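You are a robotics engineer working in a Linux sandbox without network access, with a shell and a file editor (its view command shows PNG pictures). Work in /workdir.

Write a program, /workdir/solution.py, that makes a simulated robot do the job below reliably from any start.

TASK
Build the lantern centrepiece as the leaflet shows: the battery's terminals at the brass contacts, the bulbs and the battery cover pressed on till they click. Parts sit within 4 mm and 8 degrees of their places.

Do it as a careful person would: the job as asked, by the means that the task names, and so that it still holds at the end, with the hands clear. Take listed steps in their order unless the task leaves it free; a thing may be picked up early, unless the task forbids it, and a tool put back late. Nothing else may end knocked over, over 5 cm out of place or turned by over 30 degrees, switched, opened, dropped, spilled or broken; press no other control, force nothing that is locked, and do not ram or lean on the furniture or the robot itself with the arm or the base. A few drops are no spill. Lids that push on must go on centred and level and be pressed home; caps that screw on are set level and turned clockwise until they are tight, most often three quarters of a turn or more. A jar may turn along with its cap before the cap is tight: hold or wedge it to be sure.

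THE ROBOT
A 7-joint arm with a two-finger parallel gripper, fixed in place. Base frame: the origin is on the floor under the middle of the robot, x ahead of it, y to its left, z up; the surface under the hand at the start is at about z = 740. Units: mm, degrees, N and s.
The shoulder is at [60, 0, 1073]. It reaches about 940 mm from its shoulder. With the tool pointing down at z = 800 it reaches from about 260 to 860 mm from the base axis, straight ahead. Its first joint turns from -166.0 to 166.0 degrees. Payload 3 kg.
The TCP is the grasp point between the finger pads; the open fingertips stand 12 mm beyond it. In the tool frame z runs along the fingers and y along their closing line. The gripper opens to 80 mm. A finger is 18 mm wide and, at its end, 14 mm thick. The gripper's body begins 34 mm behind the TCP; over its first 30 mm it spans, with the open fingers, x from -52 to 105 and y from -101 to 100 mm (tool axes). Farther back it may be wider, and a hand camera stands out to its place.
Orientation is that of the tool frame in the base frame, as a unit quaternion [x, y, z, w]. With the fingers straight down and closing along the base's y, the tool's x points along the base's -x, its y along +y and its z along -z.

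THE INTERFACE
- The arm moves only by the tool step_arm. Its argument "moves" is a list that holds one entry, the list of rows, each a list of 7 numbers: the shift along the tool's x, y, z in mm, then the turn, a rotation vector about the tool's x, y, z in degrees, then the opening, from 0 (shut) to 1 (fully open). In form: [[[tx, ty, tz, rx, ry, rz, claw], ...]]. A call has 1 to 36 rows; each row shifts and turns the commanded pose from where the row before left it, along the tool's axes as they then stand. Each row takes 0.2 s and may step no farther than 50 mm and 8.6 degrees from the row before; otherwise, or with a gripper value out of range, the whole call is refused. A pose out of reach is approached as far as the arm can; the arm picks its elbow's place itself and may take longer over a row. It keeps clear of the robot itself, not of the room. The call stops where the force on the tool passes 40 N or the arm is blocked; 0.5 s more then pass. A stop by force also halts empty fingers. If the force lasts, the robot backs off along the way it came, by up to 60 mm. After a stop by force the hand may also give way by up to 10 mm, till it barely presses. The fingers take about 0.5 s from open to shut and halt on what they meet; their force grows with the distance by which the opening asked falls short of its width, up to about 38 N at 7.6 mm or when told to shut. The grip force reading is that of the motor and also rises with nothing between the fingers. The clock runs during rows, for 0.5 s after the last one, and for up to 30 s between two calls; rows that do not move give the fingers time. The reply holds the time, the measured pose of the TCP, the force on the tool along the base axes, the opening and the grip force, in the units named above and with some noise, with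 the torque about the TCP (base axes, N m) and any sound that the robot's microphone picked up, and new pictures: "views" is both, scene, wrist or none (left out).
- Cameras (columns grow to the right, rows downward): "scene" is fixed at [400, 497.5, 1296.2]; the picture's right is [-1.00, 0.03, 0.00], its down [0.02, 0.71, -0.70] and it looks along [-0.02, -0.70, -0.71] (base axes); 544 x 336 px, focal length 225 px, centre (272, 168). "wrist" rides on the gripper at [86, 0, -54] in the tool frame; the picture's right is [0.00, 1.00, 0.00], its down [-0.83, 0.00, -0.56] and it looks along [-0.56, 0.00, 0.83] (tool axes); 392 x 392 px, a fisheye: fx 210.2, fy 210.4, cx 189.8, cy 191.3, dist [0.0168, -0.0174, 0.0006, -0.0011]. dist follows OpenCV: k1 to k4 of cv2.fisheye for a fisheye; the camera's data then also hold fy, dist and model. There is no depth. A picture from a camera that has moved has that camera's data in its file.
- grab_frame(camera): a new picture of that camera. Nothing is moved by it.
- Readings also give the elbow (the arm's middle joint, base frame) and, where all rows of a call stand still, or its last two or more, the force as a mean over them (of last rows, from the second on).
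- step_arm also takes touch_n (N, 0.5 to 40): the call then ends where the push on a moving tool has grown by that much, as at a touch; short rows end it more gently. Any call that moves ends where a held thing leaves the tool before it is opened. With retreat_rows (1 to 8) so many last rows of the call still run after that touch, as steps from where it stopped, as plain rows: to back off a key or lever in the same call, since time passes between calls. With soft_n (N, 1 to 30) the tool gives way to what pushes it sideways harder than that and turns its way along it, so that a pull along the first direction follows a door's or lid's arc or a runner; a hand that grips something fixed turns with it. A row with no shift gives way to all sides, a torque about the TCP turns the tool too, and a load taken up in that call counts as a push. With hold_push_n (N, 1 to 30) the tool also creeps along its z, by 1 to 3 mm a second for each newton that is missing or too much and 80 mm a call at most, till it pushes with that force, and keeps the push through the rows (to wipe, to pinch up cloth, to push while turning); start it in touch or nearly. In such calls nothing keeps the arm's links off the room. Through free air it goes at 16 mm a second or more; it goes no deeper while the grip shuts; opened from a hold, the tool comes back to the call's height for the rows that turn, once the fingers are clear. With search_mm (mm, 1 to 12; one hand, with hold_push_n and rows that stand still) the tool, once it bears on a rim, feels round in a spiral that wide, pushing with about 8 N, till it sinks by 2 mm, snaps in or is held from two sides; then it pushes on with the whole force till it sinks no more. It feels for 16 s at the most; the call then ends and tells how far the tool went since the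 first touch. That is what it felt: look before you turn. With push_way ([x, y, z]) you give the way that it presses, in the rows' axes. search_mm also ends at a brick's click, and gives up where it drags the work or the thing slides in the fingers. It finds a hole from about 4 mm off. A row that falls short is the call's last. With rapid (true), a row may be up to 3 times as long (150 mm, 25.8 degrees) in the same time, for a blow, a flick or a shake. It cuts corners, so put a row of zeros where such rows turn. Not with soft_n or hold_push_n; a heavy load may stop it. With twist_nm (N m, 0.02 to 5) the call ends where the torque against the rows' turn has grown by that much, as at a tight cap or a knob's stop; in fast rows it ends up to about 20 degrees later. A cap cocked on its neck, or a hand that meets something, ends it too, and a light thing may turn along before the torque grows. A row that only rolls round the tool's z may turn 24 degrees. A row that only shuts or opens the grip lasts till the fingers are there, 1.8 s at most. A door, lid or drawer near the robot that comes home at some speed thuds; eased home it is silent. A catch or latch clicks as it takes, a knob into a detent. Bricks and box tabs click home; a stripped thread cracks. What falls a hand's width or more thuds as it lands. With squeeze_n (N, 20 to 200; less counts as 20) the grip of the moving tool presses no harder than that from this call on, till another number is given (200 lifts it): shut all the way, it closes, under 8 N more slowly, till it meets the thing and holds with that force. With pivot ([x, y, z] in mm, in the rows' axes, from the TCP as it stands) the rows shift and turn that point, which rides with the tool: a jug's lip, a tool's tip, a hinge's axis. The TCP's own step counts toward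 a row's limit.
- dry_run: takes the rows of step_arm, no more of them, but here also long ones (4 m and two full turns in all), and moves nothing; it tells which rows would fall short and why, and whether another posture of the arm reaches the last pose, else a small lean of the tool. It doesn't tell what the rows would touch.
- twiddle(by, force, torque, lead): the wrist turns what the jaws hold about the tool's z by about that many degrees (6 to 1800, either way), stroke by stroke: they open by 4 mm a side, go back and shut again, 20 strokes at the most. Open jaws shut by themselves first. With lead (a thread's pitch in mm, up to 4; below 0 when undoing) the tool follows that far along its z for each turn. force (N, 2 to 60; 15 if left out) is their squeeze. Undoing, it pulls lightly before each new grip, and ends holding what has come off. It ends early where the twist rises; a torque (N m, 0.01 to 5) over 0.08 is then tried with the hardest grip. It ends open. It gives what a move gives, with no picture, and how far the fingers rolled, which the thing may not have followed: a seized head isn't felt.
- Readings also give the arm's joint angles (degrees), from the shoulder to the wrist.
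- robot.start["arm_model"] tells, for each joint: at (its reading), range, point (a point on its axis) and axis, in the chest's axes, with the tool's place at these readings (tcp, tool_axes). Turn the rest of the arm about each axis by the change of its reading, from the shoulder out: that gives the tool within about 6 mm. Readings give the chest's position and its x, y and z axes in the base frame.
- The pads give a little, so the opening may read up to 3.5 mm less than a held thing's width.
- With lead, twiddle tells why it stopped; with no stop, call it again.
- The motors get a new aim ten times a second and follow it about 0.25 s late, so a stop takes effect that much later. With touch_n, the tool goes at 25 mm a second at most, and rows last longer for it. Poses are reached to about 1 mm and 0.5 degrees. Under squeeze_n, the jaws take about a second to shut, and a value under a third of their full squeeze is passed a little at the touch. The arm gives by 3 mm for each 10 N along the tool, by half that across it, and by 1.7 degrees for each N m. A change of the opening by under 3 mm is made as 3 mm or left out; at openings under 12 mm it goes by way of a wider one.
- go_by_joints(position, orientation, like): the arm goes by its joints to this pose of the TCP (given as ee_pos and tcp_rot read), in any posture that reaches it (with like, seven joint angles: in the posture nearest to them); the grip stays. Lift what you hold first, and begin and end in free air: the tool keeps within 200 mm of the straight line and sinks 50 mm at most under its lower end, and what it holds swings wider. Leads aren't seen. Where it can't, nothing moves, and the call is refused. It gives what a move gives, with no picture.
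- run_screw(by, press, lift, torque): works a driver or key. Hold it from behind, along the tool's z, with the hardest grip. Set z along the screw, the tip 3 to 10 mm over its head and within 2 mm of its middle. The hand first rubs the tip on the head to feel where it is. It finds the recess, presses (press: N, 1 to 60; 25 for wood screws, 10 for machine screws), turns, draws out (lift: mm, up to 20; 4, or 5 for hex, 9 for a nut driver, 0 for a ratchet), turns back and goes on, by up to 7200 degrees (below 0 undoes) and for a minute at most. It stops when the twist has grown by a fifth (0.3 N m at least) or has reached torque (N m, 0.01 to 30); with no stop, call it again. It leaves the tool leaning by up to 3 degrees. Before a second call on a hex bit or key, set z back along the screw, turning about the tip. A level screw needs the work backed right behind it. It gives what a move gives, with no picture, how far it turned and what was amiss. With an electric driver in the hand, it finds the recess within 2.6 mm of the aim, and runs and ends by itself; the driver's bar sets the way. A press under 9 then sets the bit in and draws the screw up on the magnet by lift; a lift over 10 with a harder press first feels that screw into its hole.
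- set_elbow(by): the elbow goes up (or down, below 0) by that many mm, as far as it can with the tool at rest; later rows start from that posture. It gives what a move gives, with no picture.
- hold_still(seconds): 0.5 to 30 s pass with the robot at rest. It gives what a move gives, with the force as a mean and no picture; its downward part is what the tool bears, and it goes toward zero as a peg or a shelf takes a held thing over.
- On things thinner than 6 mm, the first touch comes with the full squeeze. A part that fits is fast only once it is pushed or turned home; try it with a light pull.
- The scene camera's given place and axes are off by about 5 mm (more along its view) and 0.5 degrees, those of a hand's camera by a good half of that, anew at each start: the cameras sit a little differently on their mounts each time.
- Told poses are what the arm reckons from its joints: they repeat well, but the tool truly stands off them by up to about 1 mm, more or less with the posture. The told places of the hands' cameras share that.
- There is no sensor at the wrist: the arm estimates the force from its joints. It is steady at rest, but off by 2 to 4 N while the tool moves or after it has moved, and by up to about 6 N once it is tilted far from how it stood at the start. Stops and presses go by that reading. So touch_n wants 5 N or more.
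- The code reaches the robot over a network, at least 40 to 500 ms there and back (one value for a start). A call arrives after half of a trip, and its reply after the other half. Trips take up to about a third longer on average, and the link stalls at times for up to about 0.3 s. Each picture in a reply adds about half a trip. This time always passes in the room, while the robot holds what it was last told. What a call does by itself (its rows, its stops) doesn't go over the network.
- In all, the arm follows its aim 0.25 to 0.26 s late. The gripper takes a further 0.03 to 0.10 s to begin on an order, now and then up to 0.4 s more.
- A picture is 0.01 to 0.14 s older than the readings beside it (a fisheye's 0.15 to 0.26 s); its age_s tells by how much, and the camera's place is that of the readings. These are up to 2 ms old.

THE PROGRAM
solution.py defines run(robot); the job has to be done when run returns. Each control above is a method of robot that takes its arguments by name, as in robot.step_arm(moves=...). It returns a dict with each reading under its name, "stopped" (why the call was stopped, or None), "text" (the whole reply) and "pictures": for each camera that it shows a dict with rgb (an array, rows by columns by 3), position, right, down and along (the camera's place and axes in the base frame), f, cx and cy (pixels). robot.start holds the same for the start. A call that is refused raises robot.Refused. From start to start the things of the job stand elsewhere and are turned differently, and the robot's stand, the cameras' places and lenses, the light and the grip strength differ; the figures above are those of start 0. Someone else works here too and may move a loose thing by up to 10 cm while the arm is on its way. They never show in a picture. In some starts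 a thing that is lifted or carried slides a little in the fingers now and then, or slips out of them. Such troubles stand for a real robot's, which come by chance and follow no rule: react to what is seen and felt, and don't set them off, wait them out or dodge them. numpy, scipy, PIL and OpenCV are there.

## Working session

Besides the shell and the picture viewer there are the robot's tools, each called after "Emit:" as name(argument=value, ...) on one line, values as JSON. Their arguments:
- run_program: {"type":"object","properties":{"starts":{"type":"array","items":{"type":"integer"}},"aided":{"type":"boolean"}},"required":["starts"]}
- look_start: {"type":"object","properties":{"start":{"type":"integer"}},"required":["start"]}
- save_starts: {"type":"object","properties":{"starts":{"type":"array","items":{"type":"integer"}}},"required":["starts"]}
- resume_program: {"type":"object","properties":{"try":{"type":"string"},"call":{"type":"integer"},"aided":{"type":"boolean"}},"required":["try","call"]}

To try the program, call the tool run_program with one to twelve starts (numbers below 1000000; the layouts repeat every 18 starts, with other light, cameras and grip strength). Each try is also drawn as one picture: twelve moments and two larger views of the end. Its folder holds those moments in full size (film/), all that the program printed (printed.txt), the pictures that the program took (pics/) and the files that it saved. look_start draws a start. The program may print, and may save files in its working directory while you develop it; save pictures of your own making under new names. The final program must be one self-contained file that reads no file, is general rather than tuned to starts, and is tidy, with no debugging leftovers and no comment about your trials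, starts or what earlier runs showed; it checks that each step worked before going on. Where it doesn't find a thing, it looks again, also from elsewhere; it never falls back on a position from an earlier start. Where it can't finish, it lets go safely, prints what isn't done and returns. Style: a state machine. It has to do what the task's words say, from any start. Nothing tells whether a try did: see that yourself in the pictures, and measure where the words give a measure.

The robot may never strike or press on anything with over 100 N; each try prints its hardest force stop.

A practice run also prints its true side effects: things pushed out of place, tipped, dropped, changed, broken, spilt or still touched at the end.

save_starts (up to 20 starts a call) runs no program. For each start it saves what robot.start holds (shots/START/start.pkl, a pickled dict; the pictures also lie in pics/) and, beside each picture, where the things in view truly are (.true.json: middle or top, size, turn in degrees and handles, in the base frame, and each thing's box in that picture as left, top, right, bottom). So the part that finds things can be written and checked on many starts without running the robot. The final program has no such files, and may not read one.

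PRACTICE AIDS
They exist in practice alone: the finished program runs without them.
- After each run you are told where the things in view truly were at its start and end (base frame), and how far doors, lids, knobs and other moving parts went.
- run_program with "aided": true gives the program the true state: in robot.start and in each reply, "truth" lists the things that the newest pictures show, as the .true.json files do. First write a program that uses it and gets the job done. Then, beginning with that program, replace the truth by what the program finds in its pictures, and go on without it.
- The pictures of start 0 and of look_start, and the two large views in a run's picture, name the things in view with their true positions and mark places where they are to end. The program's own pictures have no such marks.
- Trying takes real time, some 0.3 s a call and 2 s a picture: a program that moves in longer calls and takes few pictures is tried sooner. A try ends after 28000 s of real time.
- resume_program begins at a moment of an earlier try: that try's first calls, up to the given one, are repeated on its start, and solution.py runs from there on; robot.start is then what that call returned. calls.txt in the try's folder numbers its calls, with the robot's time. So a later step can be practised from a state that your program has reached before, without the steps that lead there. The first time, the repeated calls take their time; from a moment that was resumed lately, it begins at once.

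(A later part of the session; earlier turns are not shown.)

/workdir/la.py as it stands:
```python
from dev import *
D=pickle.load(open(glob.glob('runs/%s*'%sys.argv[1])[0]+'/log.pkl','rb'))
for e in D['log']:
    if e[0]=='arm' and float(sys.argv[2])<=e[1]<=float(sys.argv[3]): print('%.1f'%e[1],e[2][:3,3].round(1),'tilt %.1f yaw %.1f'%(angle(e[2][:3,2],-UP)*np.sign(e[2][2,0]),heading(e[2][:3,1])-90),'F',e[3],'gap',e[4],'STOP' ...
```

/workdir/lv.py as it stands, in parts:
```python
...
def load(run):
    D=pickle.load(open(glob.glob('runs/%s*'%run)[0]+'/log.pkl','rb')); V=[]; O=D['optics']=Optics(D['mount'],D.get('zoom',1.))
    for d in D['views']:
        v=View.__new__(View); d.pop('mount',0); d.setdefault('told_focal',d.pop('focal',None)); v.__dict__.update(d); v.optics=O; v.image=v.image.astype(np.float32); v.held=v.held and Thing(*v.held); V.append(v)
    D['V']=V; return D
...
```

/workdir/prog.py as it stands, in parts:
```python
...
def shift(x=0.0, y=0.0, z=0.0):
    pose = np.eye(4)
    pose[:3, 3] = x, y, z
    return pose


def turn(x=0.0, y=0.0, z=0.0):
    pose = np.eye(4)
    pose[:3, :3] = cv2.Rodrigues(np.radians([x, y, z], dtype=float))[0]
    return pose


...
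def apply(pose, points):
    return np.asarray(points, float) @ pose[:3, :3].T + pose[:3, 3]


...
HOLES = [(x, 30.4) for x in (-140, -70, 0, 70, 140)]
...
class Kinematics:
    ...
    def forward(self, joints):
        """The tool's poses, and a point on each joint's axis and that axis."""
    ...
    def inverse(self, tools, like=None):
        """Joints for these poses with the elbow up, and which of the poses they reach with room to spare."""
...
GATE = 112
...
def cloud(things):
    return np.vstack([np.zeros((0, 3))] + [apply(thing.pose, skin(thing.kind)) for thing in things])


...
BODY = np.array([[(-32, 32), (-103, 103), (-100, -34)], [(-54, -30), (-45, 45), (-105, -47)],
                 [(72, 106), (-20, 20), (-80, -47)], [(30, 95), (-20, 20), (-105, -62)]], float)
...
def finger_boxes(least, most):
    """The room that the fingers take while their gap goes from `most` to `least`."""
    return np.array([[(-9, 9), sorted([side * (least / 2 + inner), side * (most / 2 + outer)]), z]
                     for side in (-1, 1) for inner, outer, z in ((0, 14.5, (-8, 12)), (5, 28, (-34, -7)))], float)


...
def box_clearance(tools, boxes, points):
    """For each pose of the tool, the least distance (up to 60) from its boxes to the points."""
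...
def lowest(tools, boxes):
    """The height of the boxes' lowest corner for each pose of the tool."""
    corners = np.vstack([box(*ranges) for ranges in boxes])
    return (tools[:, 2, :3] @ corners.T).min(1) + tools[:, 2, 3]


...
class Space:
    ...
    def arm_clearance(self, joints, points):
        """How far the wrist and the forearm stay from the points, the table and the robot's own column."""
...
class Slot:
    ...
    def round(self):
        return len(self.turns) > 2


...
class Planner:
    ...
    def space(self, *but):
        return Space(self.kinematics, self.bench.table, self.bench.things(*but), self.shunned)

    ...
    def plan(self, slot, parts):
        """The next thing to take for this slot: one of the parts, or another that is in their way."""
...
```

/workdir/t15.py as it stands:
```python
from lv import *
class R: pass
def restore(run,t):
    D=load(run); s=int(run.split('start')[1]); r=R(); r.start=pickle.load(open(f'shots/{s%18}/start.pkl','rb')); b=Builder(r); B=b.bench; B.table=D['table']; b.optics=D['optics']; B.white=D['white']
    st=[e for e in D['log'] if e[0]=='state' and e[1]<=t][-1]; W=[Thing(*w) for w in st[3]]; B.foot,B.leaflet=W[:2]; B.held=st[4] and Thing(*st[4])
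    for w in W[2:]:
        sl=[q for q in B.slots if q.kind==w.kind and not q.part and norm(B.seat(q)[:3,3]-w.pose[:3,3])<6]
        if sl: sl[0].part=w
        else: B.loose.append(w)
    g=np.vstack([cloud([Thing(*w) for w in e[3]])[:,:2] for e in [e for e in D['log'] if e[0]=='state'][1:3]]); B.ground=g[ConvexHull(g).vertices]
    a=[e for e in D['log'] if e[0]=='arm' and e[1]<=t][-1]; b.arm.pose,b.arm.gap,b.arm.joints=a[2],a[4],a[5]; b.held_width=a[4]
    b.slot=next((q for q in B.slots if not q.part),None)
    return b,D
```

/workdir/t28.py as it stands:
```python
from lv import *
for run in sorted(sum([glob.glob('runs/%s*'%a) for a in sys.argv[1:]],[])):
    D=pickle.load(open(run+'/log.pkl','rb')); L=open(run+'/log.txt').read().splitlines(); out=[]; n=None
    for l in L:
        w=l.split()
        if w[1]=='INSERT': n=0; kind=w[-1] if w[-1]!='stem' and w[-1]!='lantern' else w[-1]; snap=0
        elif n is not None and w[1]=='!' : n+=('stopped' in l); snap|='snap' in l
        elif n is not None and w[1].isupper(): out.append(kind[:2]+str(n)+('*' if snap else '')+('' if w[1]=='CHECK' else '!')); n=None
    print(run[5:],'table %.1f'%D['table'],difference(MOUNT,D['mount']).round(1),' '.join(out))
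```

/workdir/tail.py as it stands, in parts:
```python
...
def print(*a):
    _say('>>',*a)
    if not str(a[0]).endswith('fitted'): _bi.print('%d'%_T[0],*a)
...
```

```bash
cd /workdir && export OMP_NUM_THREADS=1 OPENBLAS_NUM_THREADS=1 && cat > t40.py <<'E'
from t15 import *
b,D=restore('019_start74',424.85); B=b.bench; K=b.kinematics
parts=[t for t in B.loose if t.kind==b.slot.kind]
p=b.planner.plan(b.slot,parts); print(p.cost,p.stance.joints.round(),p.stance.tool.round(2),b.arm.joints,b.arm.pose[:3,3])
sp=b.planner.space(); goal=replace(p.stance,tool=shift(z=GATE)@p.stance.tool)
points=cloud(sp.things); boxes=np.vstack([BODY,finger_boxes(70,70)])
ends,post=np.array([b.arm.pose,goal.tool]),np.array([b.arm.joints,goal.joints])
for level in ends[:,2,3].min()+np.arange(0,300,30):
    r=ends.copy(); r[:,2,3]=np.maximum(r[:,2,3],level); j,g=K.inverse(r,post); sw=np.linspace(*j,24); T=K.forward(sw)[0]
    print(level.round(),g,j.round(),box_clearance(T,boxes,points).min().round(),(lowest(T,boxes)-765).min().round(),sp.arm_clearance(sw,points).round())
E
python3 t40.py
```

```text
17.204423682676797 [  24.   38.  -26.  152.   17.  -27. -145.] [[   0.61   -0.71    0.35  499.44]
 [  -0.62   -0.7    -0.35 -114.82]
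 [   0.5    -0.     -0.87  757.03]
 [   0.      0.      0.      1.  ]] [ 31.2  11.5   2.7 136.8  -0.5  31.8 -25.6] [477.7 281.8 876.4]
869.0 [ True  True] [[  34.   11.    0.  137.    0.   32.  -26.]
 [  51.   21.  -46.  152.   66.  -10. -192.]] 8.0 51.0 [210. 205. 201. 196. 192. 189. 185. 182. 179. 106.  97.  90.  85.  82.  82.  84.  89.  96. 105. 175. 177. 180. 181. 180.]
899.0 [ True  True] [[  34.    8.    0.  137.    0.   35.  -26.]
 [  76.   25.  -71.  154.   61.   -1. -185.]] 10.0 52.0 [233. 224. 216. 208. 201. 194. 188. 183. 178. 104.  94.  87.  82.  81.  82.  87.  94. 104. 182. 187. 183. 179. 175. 171.]
929.0 [ True  True] [[  34.    5.    0.  136.    0.   39.  -26.]
 [  90.   35.  -86.  154.   67.   11. -189.]] 0.0 40.0 [263. 248. 233. 220. 207. 195. 184. 175. 105.  91.  80.  71.  67.  67.  71.  79.  90. 104. 181. 191. 187. 183. 180. 176.]
959.0 [ True  True] [[  34.    2.    0.  135.    0.   44.  -26.]
 [  95.   49.  -94.  153.   73.   26. -191.]] 0.0 8.0 [266. 266. 248. 227. 208. 189. 173. 106.  86.  70.  56.  48.  46.  50.  59.  73.  89. 107. 176. 193. 192. 188. 184. 179.]
989.0 [ True  True] [[  34.   -1.    0.  133.    0.   48.  -26.]
 [  97.   60.  -99.  152.   74.   38. -192.]] 0.0 -9.0 [266. 268. 266. 239. 213. 190. 169.  96.  74.  55.  42.  37.  39.  47.  61.  78.  97. 160. 179. 201. 197. 192. 186. 179.]
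1019.0 [ True  True] [[  34.   -4.    0.  131.    0.   53.  -26.]
 [  97.   67. -104.  151.   73.   47. -192.]] 0.0 -11.0 [266. 271. 273. 256. 226. 199. 175.  94.  69.  50.  38.  35.  41.  52.  69.  89. 149. 169. 191. 208. 203. 196. 189. 179.]
1049.0 [ True  True] [[  34.   -6.    0.  129.    0.   57.  -26.]
 [  96.   71. -109.  150.   70.   53. -192.]] 0.0 -4.0 [266. 273. 278. 276. 244. 214. 187.  97.  71.  50.  39.  38.  47.  61.  81. 103. 161. 183. 209. 216. 210. 201. 191. 179.]
1079.0 [ True  True] [[  34.   -8.    0.  126.    0.   61.  -26.]
 [  96.   73. -113.  148.   67.   58. -191.]] 0.0 9.0 [266. 276. 283. 288. 265. 233. 204. 107.  79.  58.  46.  46.  57.  74.  95. 159. 179. 202. 230. 225. 217. 206. 193. 178.]
1109.0 [ True  True] [[  34.   -9.    0.  123.    0.   66.  -26.]
 [  95.   74. -117.  146.   64.   61. -191.]] 0.0 26.0 [266. 278. 288. 296. 289. 255. 225. 199.  93.  72.  60.  60.  71.  89. 161. 178. 199. 224. 243. 234. 224. 211. 195. 178.]
1139.0 [ True  True] [[  33.  -10.    0.  120.    0.   70.  -26.]
 [  94.   74. -121.  143.   61.   65. -190.]] 3.0 47.0 [266. 281. 293. 303. 309. 280. 248. 221. 199.  92.  80.  79.  89. 107. 183. 200. 222. 248. 254. 243. 231. 215. 198. 177.]
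```

Emit:
run_program(starts=[76,77,78,79,80,81,82,83,84,85,86,87], aided=true)

```text
start 76: the program ran to its end; ended at 1104 s after 754 calls; force stops 0; side effects: none; picture: runs/020_start76/film.png
truly, at the start (base frame, mm): oak centrepiece foot middle [442.0, 150.0, 754.0], turned -179.0 degrees; short stem middle [639.0, 320.0, 769.0], turned -59.0 degrees; small white lantern middle [557.0, -214.0, 763.0], turned -134.0 degrees; medium stem middle [617.0, 562.0, 781.0], turned 179.0 degrees; small yellow lantern middle [491.0, -49.0, 763.0], turned 36.0 degrees; long stem middle [426.0, 355.0, 794.0], turned -83.0 degrees; small red lantern middle [753.0, -99.0, 763.0], turned 107.0 degrees; medium stem middle [665.0, 385.0, 781.0], turned -136.0 degrees; small yellow lantern middle [722.0, -238.0, 763.0], turned 127.0 degrees; short stem middle [751.0, 119.0, 769.0], turned -24.0 degrees; small white lantern middle [351.0, -202.0, 763.0], turned -42.0 degrees; block battery middle [635.0, -58.0, 748.0], turned -134.0 degrees; lantern bulb middle [438.0, 259.0, 748.0], turned -74.0 degrees; lantern bulb middle [460.0, 408.0, 748.0], turned -29.0 degrees; lantern bulb middle [383.0, 434.0, 748.0], turned -161.0 degrees; lantern bulb middle [580.0, 241.0, 754.0], turned 56.0 degrees
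truly, at the end (base frame, mm): oak centrepiece foot middle [442.0, 151.0, 754.0], turned -179.0 degrees; small white lantern middle [582.0, 122.0, 821.0], turned -106.0 degrees; medium stem middle [372.0, 120.0, 789.0], turned -16.0 degrees; small yellow lantern middle [373.0, 120.0, 846.0], turned 37.0 degrees; long stem middle [443.0, 120.0, 802.0], turned -132.0 degrees; small red lantern middle [443.0, 120.0, 871.0], turned 123.0 degrees; medium stem middle [513.0, 121.0, 789.0], turned -157.0 degrees; small yellow lantern middle [513.0, 120.0, 846.0], turned 143.0 degrees; short stem middle [582.0, 122.0, 777.0], turned -18.0 degrees; small white lantern middle [304.0, 120.0, 821.0], turned 34.0 degrees; lantern bulb middle [303.0, 119.0, 813.0], turned 89.0 degrees; battery cover middle [442.0, 173.0, 776.0], turned -179.0 degrees
1103 The centrepiece is built.

start 77: the program ran to its end; ended at 1091 s after 728 calls; force stops 0; side effects: none; picture: runs/020_start77/film.png
truly, at the start (base frame, mm): oak centrepiece foot middle [541.0, 136.0, 754.0], turned -87.0 degrees; short stem middle [462.0, 404.0, 769.0], turned -8.0 degrees; small white lantern middle [560.0, -202.0, 763.0], turned 174.0 degrees; medium stem middle [556.0, 448.0, 781.0], turned -174.0 degrees; small yellow lantern middle [565.0, -99.0, 763.0], turned -108.0 degrees; long stem middle [799.0, 506.0, 794.0], turned 129.0 degrees; small red lantern middle [669.0, 12.0, 763.0], turned -177.0 degrees; medium stem middle [620.0, 551.0, 781.0], turned 11.0 degrees; small yellow lantern middle [806.0, -95.0, 763.0], turned -75.0 degrees; short stem middle [739.0, 285.0, 769.0], turned -43.0 degrees; small white lantern middle [652.0, -276.0, 763.0], turned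 -108.0 degrees; block battery middle [749.0, 16.0, 748.0], turned -17.0 degrees; lantern bulb middle [620.0, 383.0, 754.0], turned 91.0 degrees; lantern bulb middle [518.0, 517.0, 748.0], turned 12.0 degrees; lantern bulb middle [566.0, 627.0, 748.0], turned 85.0 degrees; lantern bulb middle [578.0, 372.0, 748.0], turned -176.0 degrees
truly, at the end (base frame, mm): oak centrepiece foot middle [541.0, 136.0, 754.0], turned -87.0 degrees; small white lantern middle [580.0, -3.0, 821.0], turned -138.0 degrees; medium stem middle [567.0, 208.0, 789.0], turned 163.0 degrees; small yellow lantern middle [576.0, 68.0, 846.0], turned -104.0 degrees; long stem middle [572.0, 138.0, 802.0], turned -64.0 degrees; small red lantern middle [572.0, 138.0, 871.0], turned 66.0 degrees; medium stem middle [575.0, 68.0, 789.0], turned -35.0 degrees; small yellow lantern middle [568.0, 208.0, 846.0], turned -43.0 degrees; short stem middle [579.0, -2.0, 777.0], turned -67.0 degrees; small white lantern middle [564.0, 277.0, 821.0], turned -43.0 degrees; battery cover middle [518.0, 135.0, 776.0], turned 93.0 degrees; stem holder middle [720.0, 460.0, 750.0], turned -90.0 degrees
605 bulb put aside
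698 bulb put aside
794 bulb put aside
1090 The centrepiece is built.

start 78: the program ran to its end; ended at 851 s after 651 calls; force stops 0; side effects: none; picture: runs/020_start78/film.png
truly, at the start (base frame, mm): oak centrepiece foot middle [465.0, 148.0, 754.0], turned -170.0 degrees; short stem middle [548.0, 575.0, 769.0], turned -169.0 degrees; small white lantern middle [671.0, -206.0, 763.0], turned 29.0 degrees; medium stem middle [676.0, 143.0, 781.0], turned 101.0 degrees; small yellow lantern middle [413.0, -20.0, 763.0], turned -115.0 degrees; long stem middle [584.0, 486.0, 794.0], turned 80.0 degrees; small red lantern middle [520.0, -56.0, 763.0], turned -20.0 degrees; medium stem middle [617.0, 592.0, 781.0], turned 51.0 degrees; small yellow lantern middle [678.0, -51.0, 763.0], turned -84.0 degrees; short stem middle [778.0, 328.0, 769.0], turned 172.0 degrees; small white lantern middle [605.0, -54.0, 763.0], turned 92.0 degrees; block battery middle [724.0, 82.0, 748.0], turned -3.0 degrees; lantern bulb middle [459.0, 270.0, 748.0], turned -126.0 degrees; lantern bulb middle [579.0, 312.0, 748.0], turned 95.0 degrees; lantern bulb middle [492.0, 356.0, 748.0], turned 116.0 degrees; lantern bulb middle [521.0, 294.0, 748.0], turned -179.0 degrees
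truly, at the end (base frame, mm): oak centrepiece foot middle [465.0, 148.0, 754.0], turned -170.0 degrees; small white lantern middle [609.0, 142.0, 821.0], turned 55.0 degrees; medium stem middle [539.0, 130.0, 789.0], turned 96.0 degrees; small yellow lantern middle [402.0, 106.0, 846.0], turned -89.0 degrees; long stem middle [470.0, 118.0, 802.0], turned 44.0 degrees; small red lantern middle [471.0, 117.0, 871.0], turned -7.0 degrees; medium stem middle [402.0, 106.0, 789.0], turned 165.0 degrees; small yellow lantern middle [539.0, 130.0, 846.0], turned -74.0 degrees; small white lantern middle [332.0, 93.0, 821.0], turned -92.0 degrees; lantern bulb middle [332.0, 93.0, 813.0], turned 99.0 degrees; battery cover middle [461.0, 170.0, 776.0], turned 10.0 degrees
850 The centrepiece is built.

start 79: the program ran to its end; ended at 948 s after 741 calls; force stops 0; side effects: none; picture: runs/020_start79/film.png
truly, at the start (base frame, mm): oak centrepiece foot middle [570.0, 73.0, 754.0], turned 99.0 degrees; short stem middle [665.0, 501.0, 769.0], turned -10.0 degrees; small white lantern middle [782.0, -257.0, 763.0], turned -103.0 degrees; medium stem middle [661.0, 450.0, 781.0], turned -25.0 degrees; small yellow lantern middle [541.0, -188.0, 763.0], turned -22.0 degrees; long stem middle [476.0, 306.0, 794.0], turned -30.0 degrees; small red lantern middle [666.0, -169.0, 763.0], turned -157.0 degrees; medium stem middle [650.0, 300.0, 781.0], turned -151.0 degrees; small yellow lantern middle [825.0, -133.0, 763.0], turned -133.0 degrees; short stem middle [724.0, 59.0, 769.0], turned 104.0 degrees; small white lantern middle [616.0, -328.0, 763.0], turned 31.0 degrees; block battery middle [720.0, -2.0, 748.0], turned 3.0 degrees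; lantern bulb middle [571.0, 372.0, 748.0], turned -170.0 degrees; lantern bulb middle [646.0, 348.0, 748.0], turned 2.0 degrees; lantern bulb middle [567.0, 416.0, 748.0], turned 35.0 degrees; lantern bulb middle [702.0, 357.0, 748.0], turned 93.0 degrees
truly, at the end (base frame, mm): oak centrepiece foot middle [570.0, 73.0, 754.0], turned 99.0 degrees; small white lantern middle [520.0, 207.0, 821.0], turned -49.0 degrees; medium stem middle [551.0, -1.0, 789.0], turned -65.0 degrees; small yellow lantern middle [552.0, -1.0, 846.0], turned 20.0 degrees; long stem middle [540.0, 68.0, 802.0], turned -63.0 degrees; small red lantern middle [541.0, 67.0, 871.0], turned -103.0 degrees; small yellow lantern middle [530.0, 137.0, 846.0], turned -78.0 degrees; small white lantern middle [562.0, -70.0, 821.0], turned 100.0 degrees; lantern bulb middle [530.0, 137.0, 838.0], turned 18.0 degrees; battery cover middle [593.0, 76.0, 776.0], turned 99.0 degrees; stem holder middle [770.0, 410.0, 750.0], turned -90.0 degrees
248 the short stem has slid in the fingers
327 the medium stem has slid in the fingers
420 bulb put aside
498 bulb put aside
623 bulb put aside
703 bulb put aside
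948 The centrepiece is built.

start 80: the program ran to its end; ended at 1003 s after 732 calls; force stops 0; side effects: none; picture: runs/020_start80/film.png
truly, at the start (base frame, mm): oak centrepiece foot middle [531.0, 134.0, 754.0], turned 3.0 degrees; short stem middle [627.0, 384.0, 769.0], turned 35.0 degrees; small white lantern middle [628.0, -196.0, 763.0], turned 162.0 degrees; medium stem middle [565.0, 505.0, 781.0], turned -154.0 degrees; small yellow lantern middle [499.0, -47.0, 763.0], turned 137.0 degrees; long stem middle [854.0, 377.0, 794.0], turned -32.0 degrees; small red lantern middle [642.0, -40.0, 763.0], turned -163.0 degrees; medium stem middle [648.0, 558.0, 781.0], turned 123.0 degrees; small yellow lantern middle [758.0, -169.0, 763.0], turned -174.0 degrees; short stem middle [687.0, 377.0, 769.0], turned 83.0 degrees; small white lantern middle [484.0, -173.0, 763.0], turned -13.0 degrees; block battery middle [733.0, -11.0, 748.0], turned -74.0 degrees; lantern bulb middle [557.0, 311.0, 748.0], turned 111.0 degrees; lantern bulb middle [398.0, 321.0, 748.0], turned 12.0 degrees; lantern bulb middle [411.0, 550.0, 748.0], turned -109.0 degrees; lantern bulb middle [547.0, 437.0, 748.0], turned -35.0 degrees
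truly, at the end (base frame, mm): oak centrepiece foot middle [531.0, 134.0, 754.0], turned 3.0 degrees; short stem middle [390.0, 156.0, 777.0], turned 52.0 degrees; small white lantern middle [389.0, 157.0, 821.0], turned -179.0 degrees; medium stem middle [460.0, 160.0, 789.0], turned 179.0 degrees; small yellow lantern middle [599.0, 168.0, 846.0], turned 139.0 degrees; long stem middle [529.0, 165.0, 802.0], turned 144.0 degrees; small red lantern middle [531.0, 164.0, 871.0], turned -162.0 degrees; medium stem middle [599.0, 169.0, 789.0], turned 102.0 degrees; small yellow lantern middle [459.0, 160.0, 846.0], turned -156.0 degrees; small white lantern middle [670.0, 173.0, 821.0], turned 7.0 degrees; lantern bulb middle [460.0, 160.0, 838.0], turned -110.0 degrees; lantern bulb middle [390.0, 156.0, 813.0], turned 112.0 degrees; battery cover middle [533.0, 112.0, 776.0], turned -177.0 degrees; stem holder middle [720.0, 460.0, 750.0], turned -90.0 degrees
484 pressing the bulb home
566 pressing the bulb home
710 pressing the bulb home
1002 The centrepiece is built.

start 81: the program ran to its end; ended at 808 s after 662 calls; force stops 0; side effects: none; picture: runs/020_start81/film.png
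truly, at the start (base frame, mm): oak centrepiece foot middle [467.0, 41.0, 754.0], turned -115.0 degrees; short stem middle [645.0, 100.0, 769.0], turned -17.0 degrees; small white lantern middle [715.0, -272.0, 763.0], turned 109.0 degrees; medium stem middle [770.0, 164.0, 781.0], turned -29.0 degrees; small yellow lantern middle [480.0, -207.0, 763.0], turned -51.0 degrees; long stem middle [642.0, 450.0, 794.0], turned -3.0 degrees; small red lantern middle [733.0, -149.0, 763.0], turned -167.0 degrees; medium stem middle [718.0, 545.0, 781.0], turned 51.0 degrees; small yellow lantern middle [863.0, -209.0, 763.0], turned 139.0 degrees; short stem middle [667.0, 285.0, 769.0], turned 23.0 degrees; small white lantern middle [716.0, -363.0, 763.0], turned -170.0 degrees; block battery middle [782.0, 23.0, 748.0], turned 178.0 degrees; lantern bulb middle [472.0, 325.0, 748.0], turned 107.0 degrees; lantern bulb middle [601.0, 395.0, 748.0], turned -3.0 degrees; lantern bulb middle [551.0, 530.0, 748.0], turned 108.0 degrees; lantern bulb middle [639.0, 354.0, 748.0], turned -143.0 degrees
truly, at the end (base frame, mm): oak centrepiece foot middle [467.0, 41.0, 754.0], turned -115.0 degrees; short stem middle [555.0, 155.0, 777.0], turned -11.0 degrees; small white lantern middle [555.0, 155.0, 821.0], turned 125.0 degrees; medium stem middle [525.0, 91.0, 789.0], turned -30.0 degrees; small yellow lantern middle [525.0, 92.0, 846.0], turned -1.0 degrees; long stem middle [495.0, 28.0, 802.0], turned -33.0 degrees; small red lantern middle [496.0, 28.0, 871.0], turned -145.0 degrees; medium stem middle [465.0, -35.0, 789.0], turned -168.0 degrees; small yellow lantern middle [465.0, -36.0, 846.0], turned -82.0 degrees; short stem middle [435.0, -98.0, 777.0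], turned -48.0 degrees; small white lantern middle [435.0, -98.0, 821.0], turned -133.0 degrees; battery cover middle [447.0, 51.0, 776.0], turned 65.0 degrees
632 the white lantern has slid in the fingers
808 The centrepiece is built.

start 82: the program ran to its end; ended at 1025 s after 733 calls; force stops 0; side effects: none; picture: runs/020_start82/film.png
truly, at the start (base frame, mm): oak centrepiece foot middle [613.0, 98.0, 754.0], turned -91.0 degrees; short stem middle [700.0, 518.0, 769.0], turned -4.0 degrees; small white lantern middle [740.0, -250.0, 763.0], turned -68.0 degrees; medium stem middle [822.0, 256.0, 781.0], turned -25.0 degrees; small yellow lantern middle [607.0, -178.0, 763.0], turned 69.0 degrees; long stem middle [589.0, 578.0, 794.0], turned -7.0 degrees; small red lantern middle [796.0, -104.0, 763.0], turned -78.0 degrees; medium stem middle [557.0, 383.0, 781.0], turned -7.0 degrees; small yellow lantern middle [842.0, -232.0, 763.0], turned -73.0 degrees; short stem middle [701.0, 466.0, 769.0], turned -34.0 degrees; small white lantern middle [524.0, -285.0, 763.0], turned -69.0 degrees; block battery middle [807.0, -8.0, 748.0], turned 155.0 degrees; lantern bulb middle [475.0, 230.0, 748.0], turned -142.0 degrees; lantern bulb middle [501.0, 333.0, 748.0], turned -70.0 degrees; lantern bulb middle [550.0, 435.0, 748.0], turned 170.0 degrees; lantern bulb middle [598.0, 317.0, 748.0], turned -1.0 degrees
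truly, at the end (base frame, mm): oak centrepiece foot middle [613.0, 98.0, 754.0], turned -91.0 degrees; short stem middle [640.0, -43.0, 777.0], turned -23.0 degrees; small white lantern middle [640.0, -43.0, 821.0], turned -10.0 degrees; medium stem middle [642.0, 27.0, 789.0], turned -55.0 degrees; small yellow lantern middle [646.0, 168.0, 846.0], turned 111.0 degrees; long stem middle [643.0, 97.0, 802.0], turned -46.0 degrees; small red lantern middle [644.0, 98.0, 871.0], turned -34.0 degrees; medium stem middle [645.0, 167.0, 789.0], turned -35.0 degrees; small yellow lantern middle [643.0, 28.0, 846.0], turned -14.0 degrees; short stem middle [647.0, 237.0, 777.0], turned -50.0 degrees; small white lantern middle [647.0, 238.0, 821.0], turned -12.0 degrees; battery cover middle [591.0, 99.0, 776.0], turned -91.0 degrees; stem holder middle [770.0, 410.0, 750.0], turned -90.0 degrees
576 bulb put aside
730 bulb put aside
965 the red lantern is not where it was seen
1024 The centrepiece is built.

start 83: the program ran to its end; ended at 1008 s after 746 calls; force stops 0; side effects: none; picture: runs/020_start83/film.png
truly, at the start (base frame, mm): oak centrepiece foot middle [517.0, 85.0, 754.0], turned -95.0 degrees; short stem middle [520.0, 457.0, 769.0], turned -120.0 degrees; small white lantern middle [706.0, -314.0, 763.0], turned 63.0 degrees; medium stem middle [664.0, 534.0, 781.0], turned -33.0 degrees; small yellow lantern middle [573.0, -144.0, 763.0], turned 47.0 degrees; long stem middle [458.0, 526.0, 794.0], turned -16.0 degrees; small red lantern middle [722.0, -184.0, 763.0], turned -117.0 degrees; medium stem middle [791.0, 293.0, 781.0], turned -59.0 degrees; small yellow lantern middle [829.0, -177.0, 763.0], turned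 132.0 degrees; short stem middle [741.0, 564.0, 769.0], turned 78.0 degrees; small white lantern middle [571.0, -251.0, 763.0], turned 101.0 degrees; block battery middle [697.0, 87.0, 748.0], turned -21.0 degrees; lantern bulb middle [563.0, 310.0, 748.0], turned -175.0 degrees; lantern bulb middle [492.0, 307.0, 748.0], turned 2.0 degrees; lantern bulb middle [576.0, 471.0, 748.0], turned -28.0 degrees; lantern bulb middle [612.0, 336.0, 748.0], turned -25.0 degrees
truly, at the end (base frame, mm): oak centrepiece foot middle [517.0, 85.0, 754.0], turned -95.0 degrees; small white lantern middle [534.0, -58.0, 821.0], turned 120.0 degrees; medium stem middle [553.0, 153.0, 789.0], turned -51.0 degrees; small yellow lantern middle [554.0, 152.0, 846.0], turned 130.0 degrees; long stem middle [547.0, 83.0, 802.0], turned -66.0 degrees; small red lantern middle [547.0, 81.0, 871.0], turned -79.0 degrees; medium stem middle [541.0, 13.0, 789.0], turned -86.0 degrees; small yellow lantern middle [541.0, 12.0, 846.0], turned 169.0 degrees; short stem middle [535.0, -57.0, 777.0], turned -166.0 degrees; small white lantern middle [560.0, 221.0, 821.0], turned 156.0 degrees; battery cover middle [494.0, 87.0, 776.0], turned -95.0 degrees; stem holder middle [720.0, 360.0, 750.0], turned -90.0 degrees
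281 medium stem put aside
647 bulb put aside
743 bulb put aside
1007 The centrepiece is built.

start 84: the program ran to its end; ended at 948 s after 699 calls; force stops 0; side effects: none; picture: runs/020_start84/film.png
truly, at the start (base frame, mm): oak centrepiece foot middle [591.0, 67.0, 754.0], turned -88.0 degrees; short stem middle [777.0, 275.0, 769.0], turned 175.0 degrees; small white lantern middle [674.0, -401.0, 763.0], turned -130.0 degrees; medium stem middle [579.0, 540.0, 781.0], turned -29.0 degrees; small yellow lantern middle [384.0, -90.0, 763.0], turned -17.0 degrees; long stem middle [850.0, 370.0, 794.0], turned -90.0 degrees; small red lantern middle [572.0, -220.0, 763.0], turned 98.0 degrees; medium stem middle [587.0, 293.0, 781.0], turned 15.0 degrees; small yellow lantern middle [744.0, -243.0, 763.0], turned -151.0 degrees; short stem middle [374.0, 342.0, 769.0], turned 52.0 degrees; small white lantern middle [453.0, -335.0, 763.0], turned 87.0 degrees; block battery middle [711.0, -51.0, 748.0], turned -169.0 degrees; lantern bulb middle [498.0, 131.0, 748.0], turned -71.0 degrees; lantern bulb middle [642.0, 350.0, 748.0], turned 77.0 degrees; lantern bulb middle [542.0, 416.0, 748.0], turned -179.0 degrees; lantern bulb middle [537.0, 298.0, 748.0], turned 132.0 degrees
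truly, at the end (base frame, mm): oak centrepiece foot middle [591.0, 67.0, 754.0], turned -88.0 degrees; short stem middle [627.0, -72.0, 777.0], turned -171.0 degrees; small white lantern middle [627.0, -72.0, 821.0], turned -68.0 degrees; medium stem middle [619.0, 137.0, 789.0], turned -52.0 degrees; small yellow lantern middle [624.0, -2.0, 846.0], turned 31.0 degrees; long stem middle [621.0, 68.0, 802.0], turned 88.0 degrees; small red lantern middle [622.0, 67.0, 871.0], turned 159.0 degrees; medium stem middle [624.0, -2.0, 789.0], turned -18.0 degrees; small yellow lantern middle [620.0, 137.0, 846.0], turned -104.0 degrees; small white lantern middle [617.0, 206.0, 821.0], turned 163.0 degrees; battery cover middle [569.0, 66.0, 776.0], turned -88.0 degrees; stem holder middle [720.0, 360.0, 750.0], turned -90.0 degrees; leaflet middle [911.0, 92.0, 873.0], turned -89.0 degrees
679 bulb put aside
947 The centrepiece is built.

start 85: the program ran to its end; ended at 1112 s after 746 calls; force stops 0; side effects: none; picture: runs/020_start85/film.png
truly, at the start (base frame, mm): oak centrepiece foot middle [480.0, 195.0, 754.0], turned 105.0 degrees; short stem middle [651.0, 508.0, 769.0], turned -179.0 degrees; small white lantern middle [697.0, -171.0, 763.0], turned 172.0 degrees; medium stem middle [643.0, 101.0, 781.0], turned -13.0 degrees; small yellow lantern middle [573.0, -60.0, 763.0], turned -63.0 degrees; long stem middle [576.0, 433.0, 794.0], turned 40.0 degrees; small red lantern middle [728.0, -15.0, 763.0], turned 26.0 degrees; medium stem middle [703.0, 338.0, 781.0], turned 53.0 degrees; small yellow lantern middle [864.0, -110.0, 763.0], turned 20.0 degrees; short stem middle [707.0, 601.0, 769.0], turned 128.0 degrees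; small white lantern middle [576.0, -140.0, 763.0], turned -173.0 degrees; block battery middle [757.0, 63.0, 748.0], turned -126.0 degrees; lantern bulb middle [699.0, 448.0, 748.0], turned -14.0 degrees; lantern bulb middle [515.0, 493.0, 748.0], turned 6.0 degrees; lantern bulb middle [623.0, 607.0, 748.0], turned -99.0 degrees; lantern bulb middle [668.0, 395.0, 748.0], turned 55.0 degrees
truly, at the end (base frame, mm): oak centrepiece foot middle [480.0, 195.0, 754.0], turned 105.0 degrees; short stem middle [487.0, 52.0, 777.0], turned 134.0 degrees; small white lantern middle [488.0, 52.0, 821.0], turned -128.0 degrees; medium stem middle [469.0, 120.0, 789.0], turned -14.0 degrees; small yellow lantern middle [469.0, 120.0, 846.0], turned 14.0 degrees; long stem middle [450.0, 187.0, 802.0], turned 50.0 degrees; small red lantern middle [451.0, 188.0, 871.0], turned 101.0 degrees; medium stem middle [432.0, 255.0, 789.0], turned 62.0 degrees; small yellow lantern middle [432.0, 256.0, 846.0], turned 121.0 degrees; small white lantern middle [413.0, 322.0, 821.0], turned -138.0 degrees; battery cover middle [502.0, 201.0, 776.0], turned 105.0 degrees
149 red lantern put aside
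337 long stem put aside
537 the bulb is not where it was seen
772 bulb put aside
1111 The centrepiece is built.

start 86: the program ran to its end; ended at 967 s after 768 calls; force stops 0; side effects: none; picture: runs/020_start86/film.png
truly, at the start (base frame, mm): oak centrepiece foot middle [401.0, -226.0, 754.0], turned 14.0 degrees; short stem middle [770.0, -131.0, 769.0], turned -132.0 degrees; small white lantern middle [436.0, -614.0, 763.0], turned -136.0 degrees; medium stem middle [727.0, -312.0, 781.0], turned 63.0 degrees; small yellow lantern middle [241.0, -439.0, 763.0], turned -102.0 degrees; long stem middle [503.0, 17.0, 794.0], turned 106.0 degrees; small red lantern middle [371.0, -539.0, 763.0], turned -143.0 degrees; medium stem middle [731.0, -165.0, 781.0], turned 128.0 degrees; small yellow lantern middle [328.0, -639.0, 763.0], turned 31.0 degrees; short stem middle [833.0, -338.0, 769.0], turned 121.0 degrees; small white lantern middle [124.0, -488.0, 763.0], turned -29.0 degrees; block battery middle [457.0, -525.0, 748.0], turned 175.0 degrees; lantern bulb middle [654.0, -137.0, 748.0], turned -108.0 degrees; lantern bulb middle [620.0, -75.0, 748.0], turned -165.0 degrees; lantern bulb middle [856.0, -56.0, 748.0], turned 11.0 degrees; lantern bulb middle [678.0, -85.0, 748.0], turned 120.0 degrees
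truly, at the end (base frame, mm): oak centrepiece foot middle [401.0, -226.0, 754.0], turned 14.0 degrees; short stem middle [258.0, -231.0, 777.0], turned 146.0 degrees; small white lantern middle [529.0, -162.0, 821.0], turned -105.0 degrees; medium stem middle [326.0, -213.0, 789.0], turned -139.0 degrees; small yellow lantern middle [462.0, -179.0, 846.0], turned -73.0 degrees; long stem middle [394.0, -196.0, 802.0], turned 63.0 degrees; small red lantern middle [394.0, -196.0, 871.0], turned -113.0 degrees; medium stem middle [462.0, -179.0, 789.0], turned 105.0 degrees; small yellow lantern middle [325.0, -214.0, 846.0], turned 74.0 degrees; short stem middle [530.0, -162.0, 777.0], turned -49.0 degrees; small white lantern middle [258.0, -230.0, 821.0], turned -165.0 degrees; battery cover middle [407.0, -248.0, 776.0], turned -166.0 degrees
140 pressing the battery home
460 pressing the bulb home
578 pressing the bulb home
653 pressing the bulb home
714 bulb put aside
966 The centrepiece is built.

start 87: the program ran to its end; ended at 956 s after 724 calls; force stops 0; side effects: none; picture: runs/020_start87/film.png
truly, at the start (base frame, mm): oak centrepiece foot middle [495.0, 81.0, 754.0], turned -172.0 degrees; short stem middle [692.0, 421.0, 769.0], turned -7.0 degrees; small white lantern middle [780.0, -293.0, 763.0], turned 144.0 degrees; medium stem middle [437.0, 344.0, 781.0], turned -2.0 degrees; small yellow lantern middle [505.0, -157.0, 763.0], turned -1.0 degrees; long stem middle [852.0, 418.0, 794.0], turned 100.0 degrees; small red lantern middle [720.0, -3.0, 763.0], turned -174.0 degrees; medium stem middle [841.0, 234.0, 781.0], turned -179.0 degrees; small yellow lantern middle [828.0, -159.0, 763.0], turned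 27.0 degrees; short stem middle [506.0, 236.0, 769.0], turned -164.0 degrees; small white lantern middle [627.0, -154.0, 763.0], turned 71.0 degrees; block battery middle [825.0, 33.0, 748.0], turned -13.0 degrees; lantern bulb middle [558.0, 305.0, 748.0], turned -152.0 degrees; lantern bulb middle [460.0, 294.0, 748.0], turned -134.0 degrees; lantern bulb middle [614.0, 573.0, 748.0], turned 20.0 degrees; lantern bulb middle [597.0, 401.0, 748.0], turned 174.0 degrees
truly, at the end (base frame, mm): oak centrepiece foot middle [495.0, 81.0, 754.0], turned -172.0 degrees; short stem middle [638.0, 70.0, 777.0], turned -25.0 degrees; small white lantern middle [360.0, 32.0, 821.0], turned -33.0 degrees; medium stem middle [568.0, 61.0, 789.0], turned -39.0 degrees; small yellow lantern middle [569.0, 60.0, 846.0], turned 22.0 degrees; long stem middle [499.0, 52.0, 802.0], turned -139.0 degrees; small red lantern middle [499.0, 50.0, 871.0], turned -136.0 degrees; medium stem middle [429.0, 42.0, 789.0], turned -51.0 degrees; small yellow lantern middle [428.0, 43.0, 846.0], turned 148.0 degrees; small white lantern middle [638.0, 70.0, 821.0], turned 92.0 degrees; battery cover middle [492.0, 104.0, 776.0], turned 8.0 degrees
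352 the medium stem has slid in the fingers
434 the bulb is not where it was seen
691 bulb put aside
956 The centrepiece is built.
```

```bash
cd /workdir && export OMP_NUM_THREADS=1 OPENBLAS_NUM_THREADS=1 && cat > t41.py <<'E'
"""checks aided runs against the logged truth"""
from dev import *
for run in sorted(sum([glob.glob('runs/%s*'%p) for p in sys.argv[1:]],[])):
    D=pickle.load(open(run+'/log.pkl','rb')); V=[v for v in D['views'] if v['truth']]
    if not V: print(run,'no truth'); continue
    foot=[t for v in V for t in v['truth'] if 'foot' in t['name']][-1]; F=shift(*foot['centre'][:2],740)@turn(z=foot['yaw'])
    last={}
    for v in V:
        for t in v['truth']:
            p=apply(inv(F),t['centre']); n=t['name']
            for k,h in enumerate(HOLES):
                if norm(p[:2]-h)<12 and p[2]>30 and ('stem' in n or 'lantern' in n):
                    kind='bulb' if 'bulb' in n else 'stem' if 'stem' in n else 'lantern'
                    last[kind,k]=(n,p,t)
            if 'battery' in n: last['cover' if 'cover' in n else 'battery']=(n,p,t)
    bad=[]; worst=[0,0]
    for k,h in enumerate(HOLES):
        s=[0,1,2,1,0][k]
        for kind,z,name in(('stem',[37,49,62][s],['short','medium','long'][s]),('bulb',73+25*s,'bulb'),('lantern',81+25*s,['white','yellow','red'][s])):
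            if (kind,k) not in last: bad.append((kind,k,'unseen')); continue
            n,p,t=last[kind,k]; e=norm(p-(*h,z)); worst=[max(worst[0],e),max(worst[1],t['tilt'])]
            if name not in n or e>3.2 or t['tilt']>5: bad.append((n,k,p.round(1).tolist(),t['tilt']))
    o=[]
    for kind in('battery','cover'):
        n,p,t=last.get(kind,(0,np.zeros(3),dict(yaw=0,tilt=-1))); o.append('%s %s yaw %d tilt %d'%(kind[:3],p.round().astype(int),(t['yaw']-foot['yaw']+180)%360-180,t['tilt']))
    print(run[5:],*o,'worst %.1f mm %d deg'%tuple(worst),bad or 'OK')
E
python3 t41.py 019 020; python3 t28.py 020 | cut -c1-200; python3 la.py 020_start80 470 486 | cut -c1-110;  python3 la.py 020_start86 446 462 | cut -c1-110
```

```text
019_start68 bat [  0 -24  16] yaw 0 tilt 0 cov [0 0 0] yaw -14 tilt -1 worst 0.9 mm 0 deg [('bulb', 0, 'unseen')]
019_start73 bat [  0 -23  16] yaw 0 tilt 0 cov [  0 -23  36] yaw 0 tilt 0 worst 1.1 mm 0 deg OK
019_start74 bat [  1 -22  16] yaw 0 tilt 0 cov [  1 -22  36] yaw 1 tilt 0 worst 1.5 mm 0 deg OK
019_start75 bat [  0 -23  16] yaw 0 tilt 0 cov [0 0 0] yaw 99 tilt -1 worst 2.1 mm 0 deg [('bulb', 0, 'unseen')]
020_start76 bat [  0 -22  16] yaw 0 tilt 0 cov [  0 -22  36] yaw 0 tilt 0 worst 2.3 mm 0 deg OK
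020_start77 bat [  1 -23  16] yaw 0 tilt 0 cov [  0 -23  36] yaw -180 tilt 0 worst 1.5 mm 0 deg OK
020_start78 bat [  0 -22  16] yaw 0 tilt 0 cov [  0 -22  36] yaw -180 tilt 0 worst 1.3 mm 0 deg OK
020_start79 bat [ -2 -23  16] yaw 0 tilt 0 cov [ -1 -23  36] yaw 0 tilt 0 worst 2.0 mm 0 deg OK
020_start80 bat [  2 -22  16] yaw 0 tilt 0 cov [  1 -22  36] yaw -180 tilt 0 worst 1.6 mm 0 deg OK
020_start81 bat [  0 -22  16] yaw -1 tilt 0 cov [ -1 -22  36] yaw -180 tilt 0 worst 1.5 mm 0 deg OK
020_start82 bat [  0 -23  16] yaw 0 tilt 0 cov [0 0 0] yaw 91 tilt -1 worst 1.5 mm 0 deg [('bulb', 4, 'unseen')]
020_start83 bat [  0 -23  16] yaw 0 tilt 0 cov [  0 -23  36] yaw 0 tilt 0 worst 1.4 mm 0 deg OK
020_start84 bat [  0 -23  16] yaw 0 tilt 0 cov [  0 -22  36] yaw 0 tilt 0 worst 2.0 mm 0 deg OK
020_start85 bat [  0 -23  16] yaw 1 tilt 0 cov [  0 -23  36] yaw 0 tilt 0 worst 1.4 mm 0 deg OK
020_start86 bat [  1 -22  16] yaw 0 tilt 0 cov [0 0 0] yaw -14 tilt -1 worst 0.9 mm 0 deg [('bulb', 0, 'unseen')]
020_start87 bat [  0 -23  16] yaw 0 tilt 0 cov [0 0 0] yaw 172 tilt -1 worst 2.7 mm 0 deg [('bulb', 1, 'unseen')]
020_start76 table 740.2 [-1.5 -1.  -0.9 -0.1  0.2 -0. ] ba0 co1* st0 st1 st0 st1 st0 bu1* bu1* bu1* bu3* bu1* la1 la1 la1 la1 la1
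020_start77 table 739.8 [-0.2  0.4 -3.  -0.1  0.1  0.1] ba0 co1* st0 st0 st0 st0 st1 bu1* bu1* bu1* bu1* bu1* la1 la1 la1 la0 la1
020_start78 table 739.8 [ 1.9  1.3 -3.2 -0.4  0.2  0.1] ba0 co1* st0 st1 st0 st1 st0 bu1* bu1* bu1* bu1* bu1* la1 la1 la1 la1 la1
020_start79 table 739.6 [ 1.2  0.8 -3.9 -0.2 -0.1 -0.1] ba0 co1* st1 st1 st1 st1 st0 bu1* bu1* bu1* bu1* bu1* la1 la1 la1 la1 la1
020_start80 table 740.6 [ 2.7  2.3 -5.  -0.2  0.  -0.2] ba0 co1* st1 st0 st1 st0 st1 bu1 bu1 bu1* bu1 bu1* la1 la1 la1 la1 la1
020_start81 table 740.6 [ 0.1 -1.1  0.9 -0.2  0.1  0.1] ba0 co1* st0 st1 st0 st0 st1 bu1* bu1* bu1* bu1* bu3* la1 la1 la1 la1 la1
020_start82 table 740.2 [-6.4  0.9  4.1 -0.1  0.2  0. ] ba0 co1* st0 st0 st0 st0 st0 bu1* bu1* bu1* bu1* bu1* la1 la1 la1 la1 la1
020_start83 table 739.8 [-0.3 -2.7 -3.6 -0.2  0.1 -0.3] ba0 co1* st1 st1 st1 st1 st0 bu1* bu1* bu1* bu3* bu1* la1 la1 la1 la1 la1
020_start84 table 740.4 [ 0.3  1.   0.5  0.1 -0.2  0.1] ba0 co1* st0 st0 st1 st0 st1 bu1* bu1* bu1* bu3* bu1* la1 la1 la1 la1 la1
020_start85 table 739.8 [-2.1  0.6 -0.6  0.1 -0.3 -0.1] ba0 co1* st1 st1 st0 st1 st1 bu1* bu1* bu2* bu1* bu1* la1 la1 la1 la2 la1
020_start86 table 740.5 [-1.1 -0.8 -3.5  0.1 -0.1  0. ] ba0 co1* st1 st1 st1 st0 st0 bu1 bu1* bu1 bu2 bu1* la1 la1 la1 la1 la1
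020_start87 table 740.0 [-0.   1.  -3.8 -0.1  0.2 -0. ] ba0 co1* st1 st1 st0 st0! st1 st1 bu1* bu1* bu3* bu1* bu1* la1 la1 la1 la2 la1
470.9 [387.2 165.  810.8] tilt 78.0 yaw -251.7 F [-0.1 -0.1 13. ] gap 15.3  
472.1 [387.  164.6 809.3] tilt 78.0 yaw -251.7 F [-0.2 -0.1 13.1] gap 15.3  
473.2 [387.3 164.6 809.1] tilt 78.1 yaw -251.8 F [ 0.1 -0.6 16.6] gap 15.3  
474.4 [387.5 164.4 809.1] tilt 78.3 yaw -251.9 F [-1.8 -2.1 20.6] gap 15.3  
475.5 [387.2 164.9 809.1] tilt 78.4 yaw -251.9 F [-1.4 -2.2 24. ] gap 15.3  
476.6 [387.5 164.4 809. ] tilt 78.5 yaw -251.9 F [-2.2 -3.1 27.7] gap 15.3  
477.8 [387.3 164.6 809. ] tilt 78.7 yaw -251.8 F [-2.  -3.4 31.4] gap 15.3  
478.9 [386.8 164.1 809.5] tilt 77.7 yaw -251.8 F [ 0.  -1.1  2.9] gap 15.3  
480.4 [387.  164.1 808.5] tilt 77.7 yaw -251.8 F [-0.3 -1.4  1.5] gap 34.2  
482.0 [386.3 163.7 849.3] tilt 77.7 yaw -251.8 F [ 1.1 -0.5  1. ] gap 34.2  
483.2 [386.4 163.8 849.1] tilt 77.7 yaw -251.8 F [ 1.  -0.4  1. ] gap 34.2  
484.7 [386.2 163.8 894.5] tilt 77.7 yaw -251.6 F [ 0.4 -0.4  0.6] gap 34.2  
446.7 [ 253.  -240.3  815.5] tilt -53.5 yaw 59.0 F [ 0.5 -1.2 11.3] gap 15.1  
447.7 [ 253.  -240.   815.5] tilt -53.5 yaw 58.9 F [ 0.5 -2.  11.5] gap 15.1  
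448.7 [ 252.9 -240.1  814.2] tilt -53.7 yaw 58.9 F [ 0.8 -1.8 13.6] gap 15.1  
449.8 [ 253.  -240.1  812.6] tilt -53.6 yaw 58.9 F [ 0.2 -1.6 13.8] gap 15.4  
450.8 [ 252.8 -240.   812.5] tilt -53.6 yaw 58.9 F [-0.4 -1.2 18.4] gap 15.4  
451.9 [ 252.7 -240.   812.5] tilt -53.5 yaw 59.0 F [-0.6 -0.3 22.9] gap 15.4  
452.9 [ 252.6 -240.4  812.4] tilt -53.5 yaw 58.9 F [-2.4  1.2 27.1] gap 15.4  
453.9 [ 252.4 -240.6  812.7] tilt -53.6 yaw 58.9 F [-1.3  0.8 30.6] gap 15.4  
454.9 [ 253.3 -239.1  812.7] tilt -53.1 yaw 58.9 F [-0.9 -2.3  5.3] gap 15.1  
455.9 [ 253.1 -239.3  812.9] tilt -53.1 yaw 59.0 F [-0.2 -2.1  1.2] gap 15.1  
457.2 [ 253.1 -239.3  812.8] tilt -53.1 yaw 59.0 F [ 0.  -2.2  0.3] gap 34.3  
458.6 [ 253.  -239.1  852.7] tilt -53.0 yaw 58.8 F [ 0.4 -1.6 -0.2] gap 34.3  
459.7 [ 253.  -239.2  852.8] tilt -53.1 yaw 59.0 F [ 0.3 -1.6 -0.2] gap 34.3  
460.9 [ 253.  -239.3  897.8] tilt -52.9 yaw 58.8 F [ 1.6 -2.1  0.8] gap 34.3  
```

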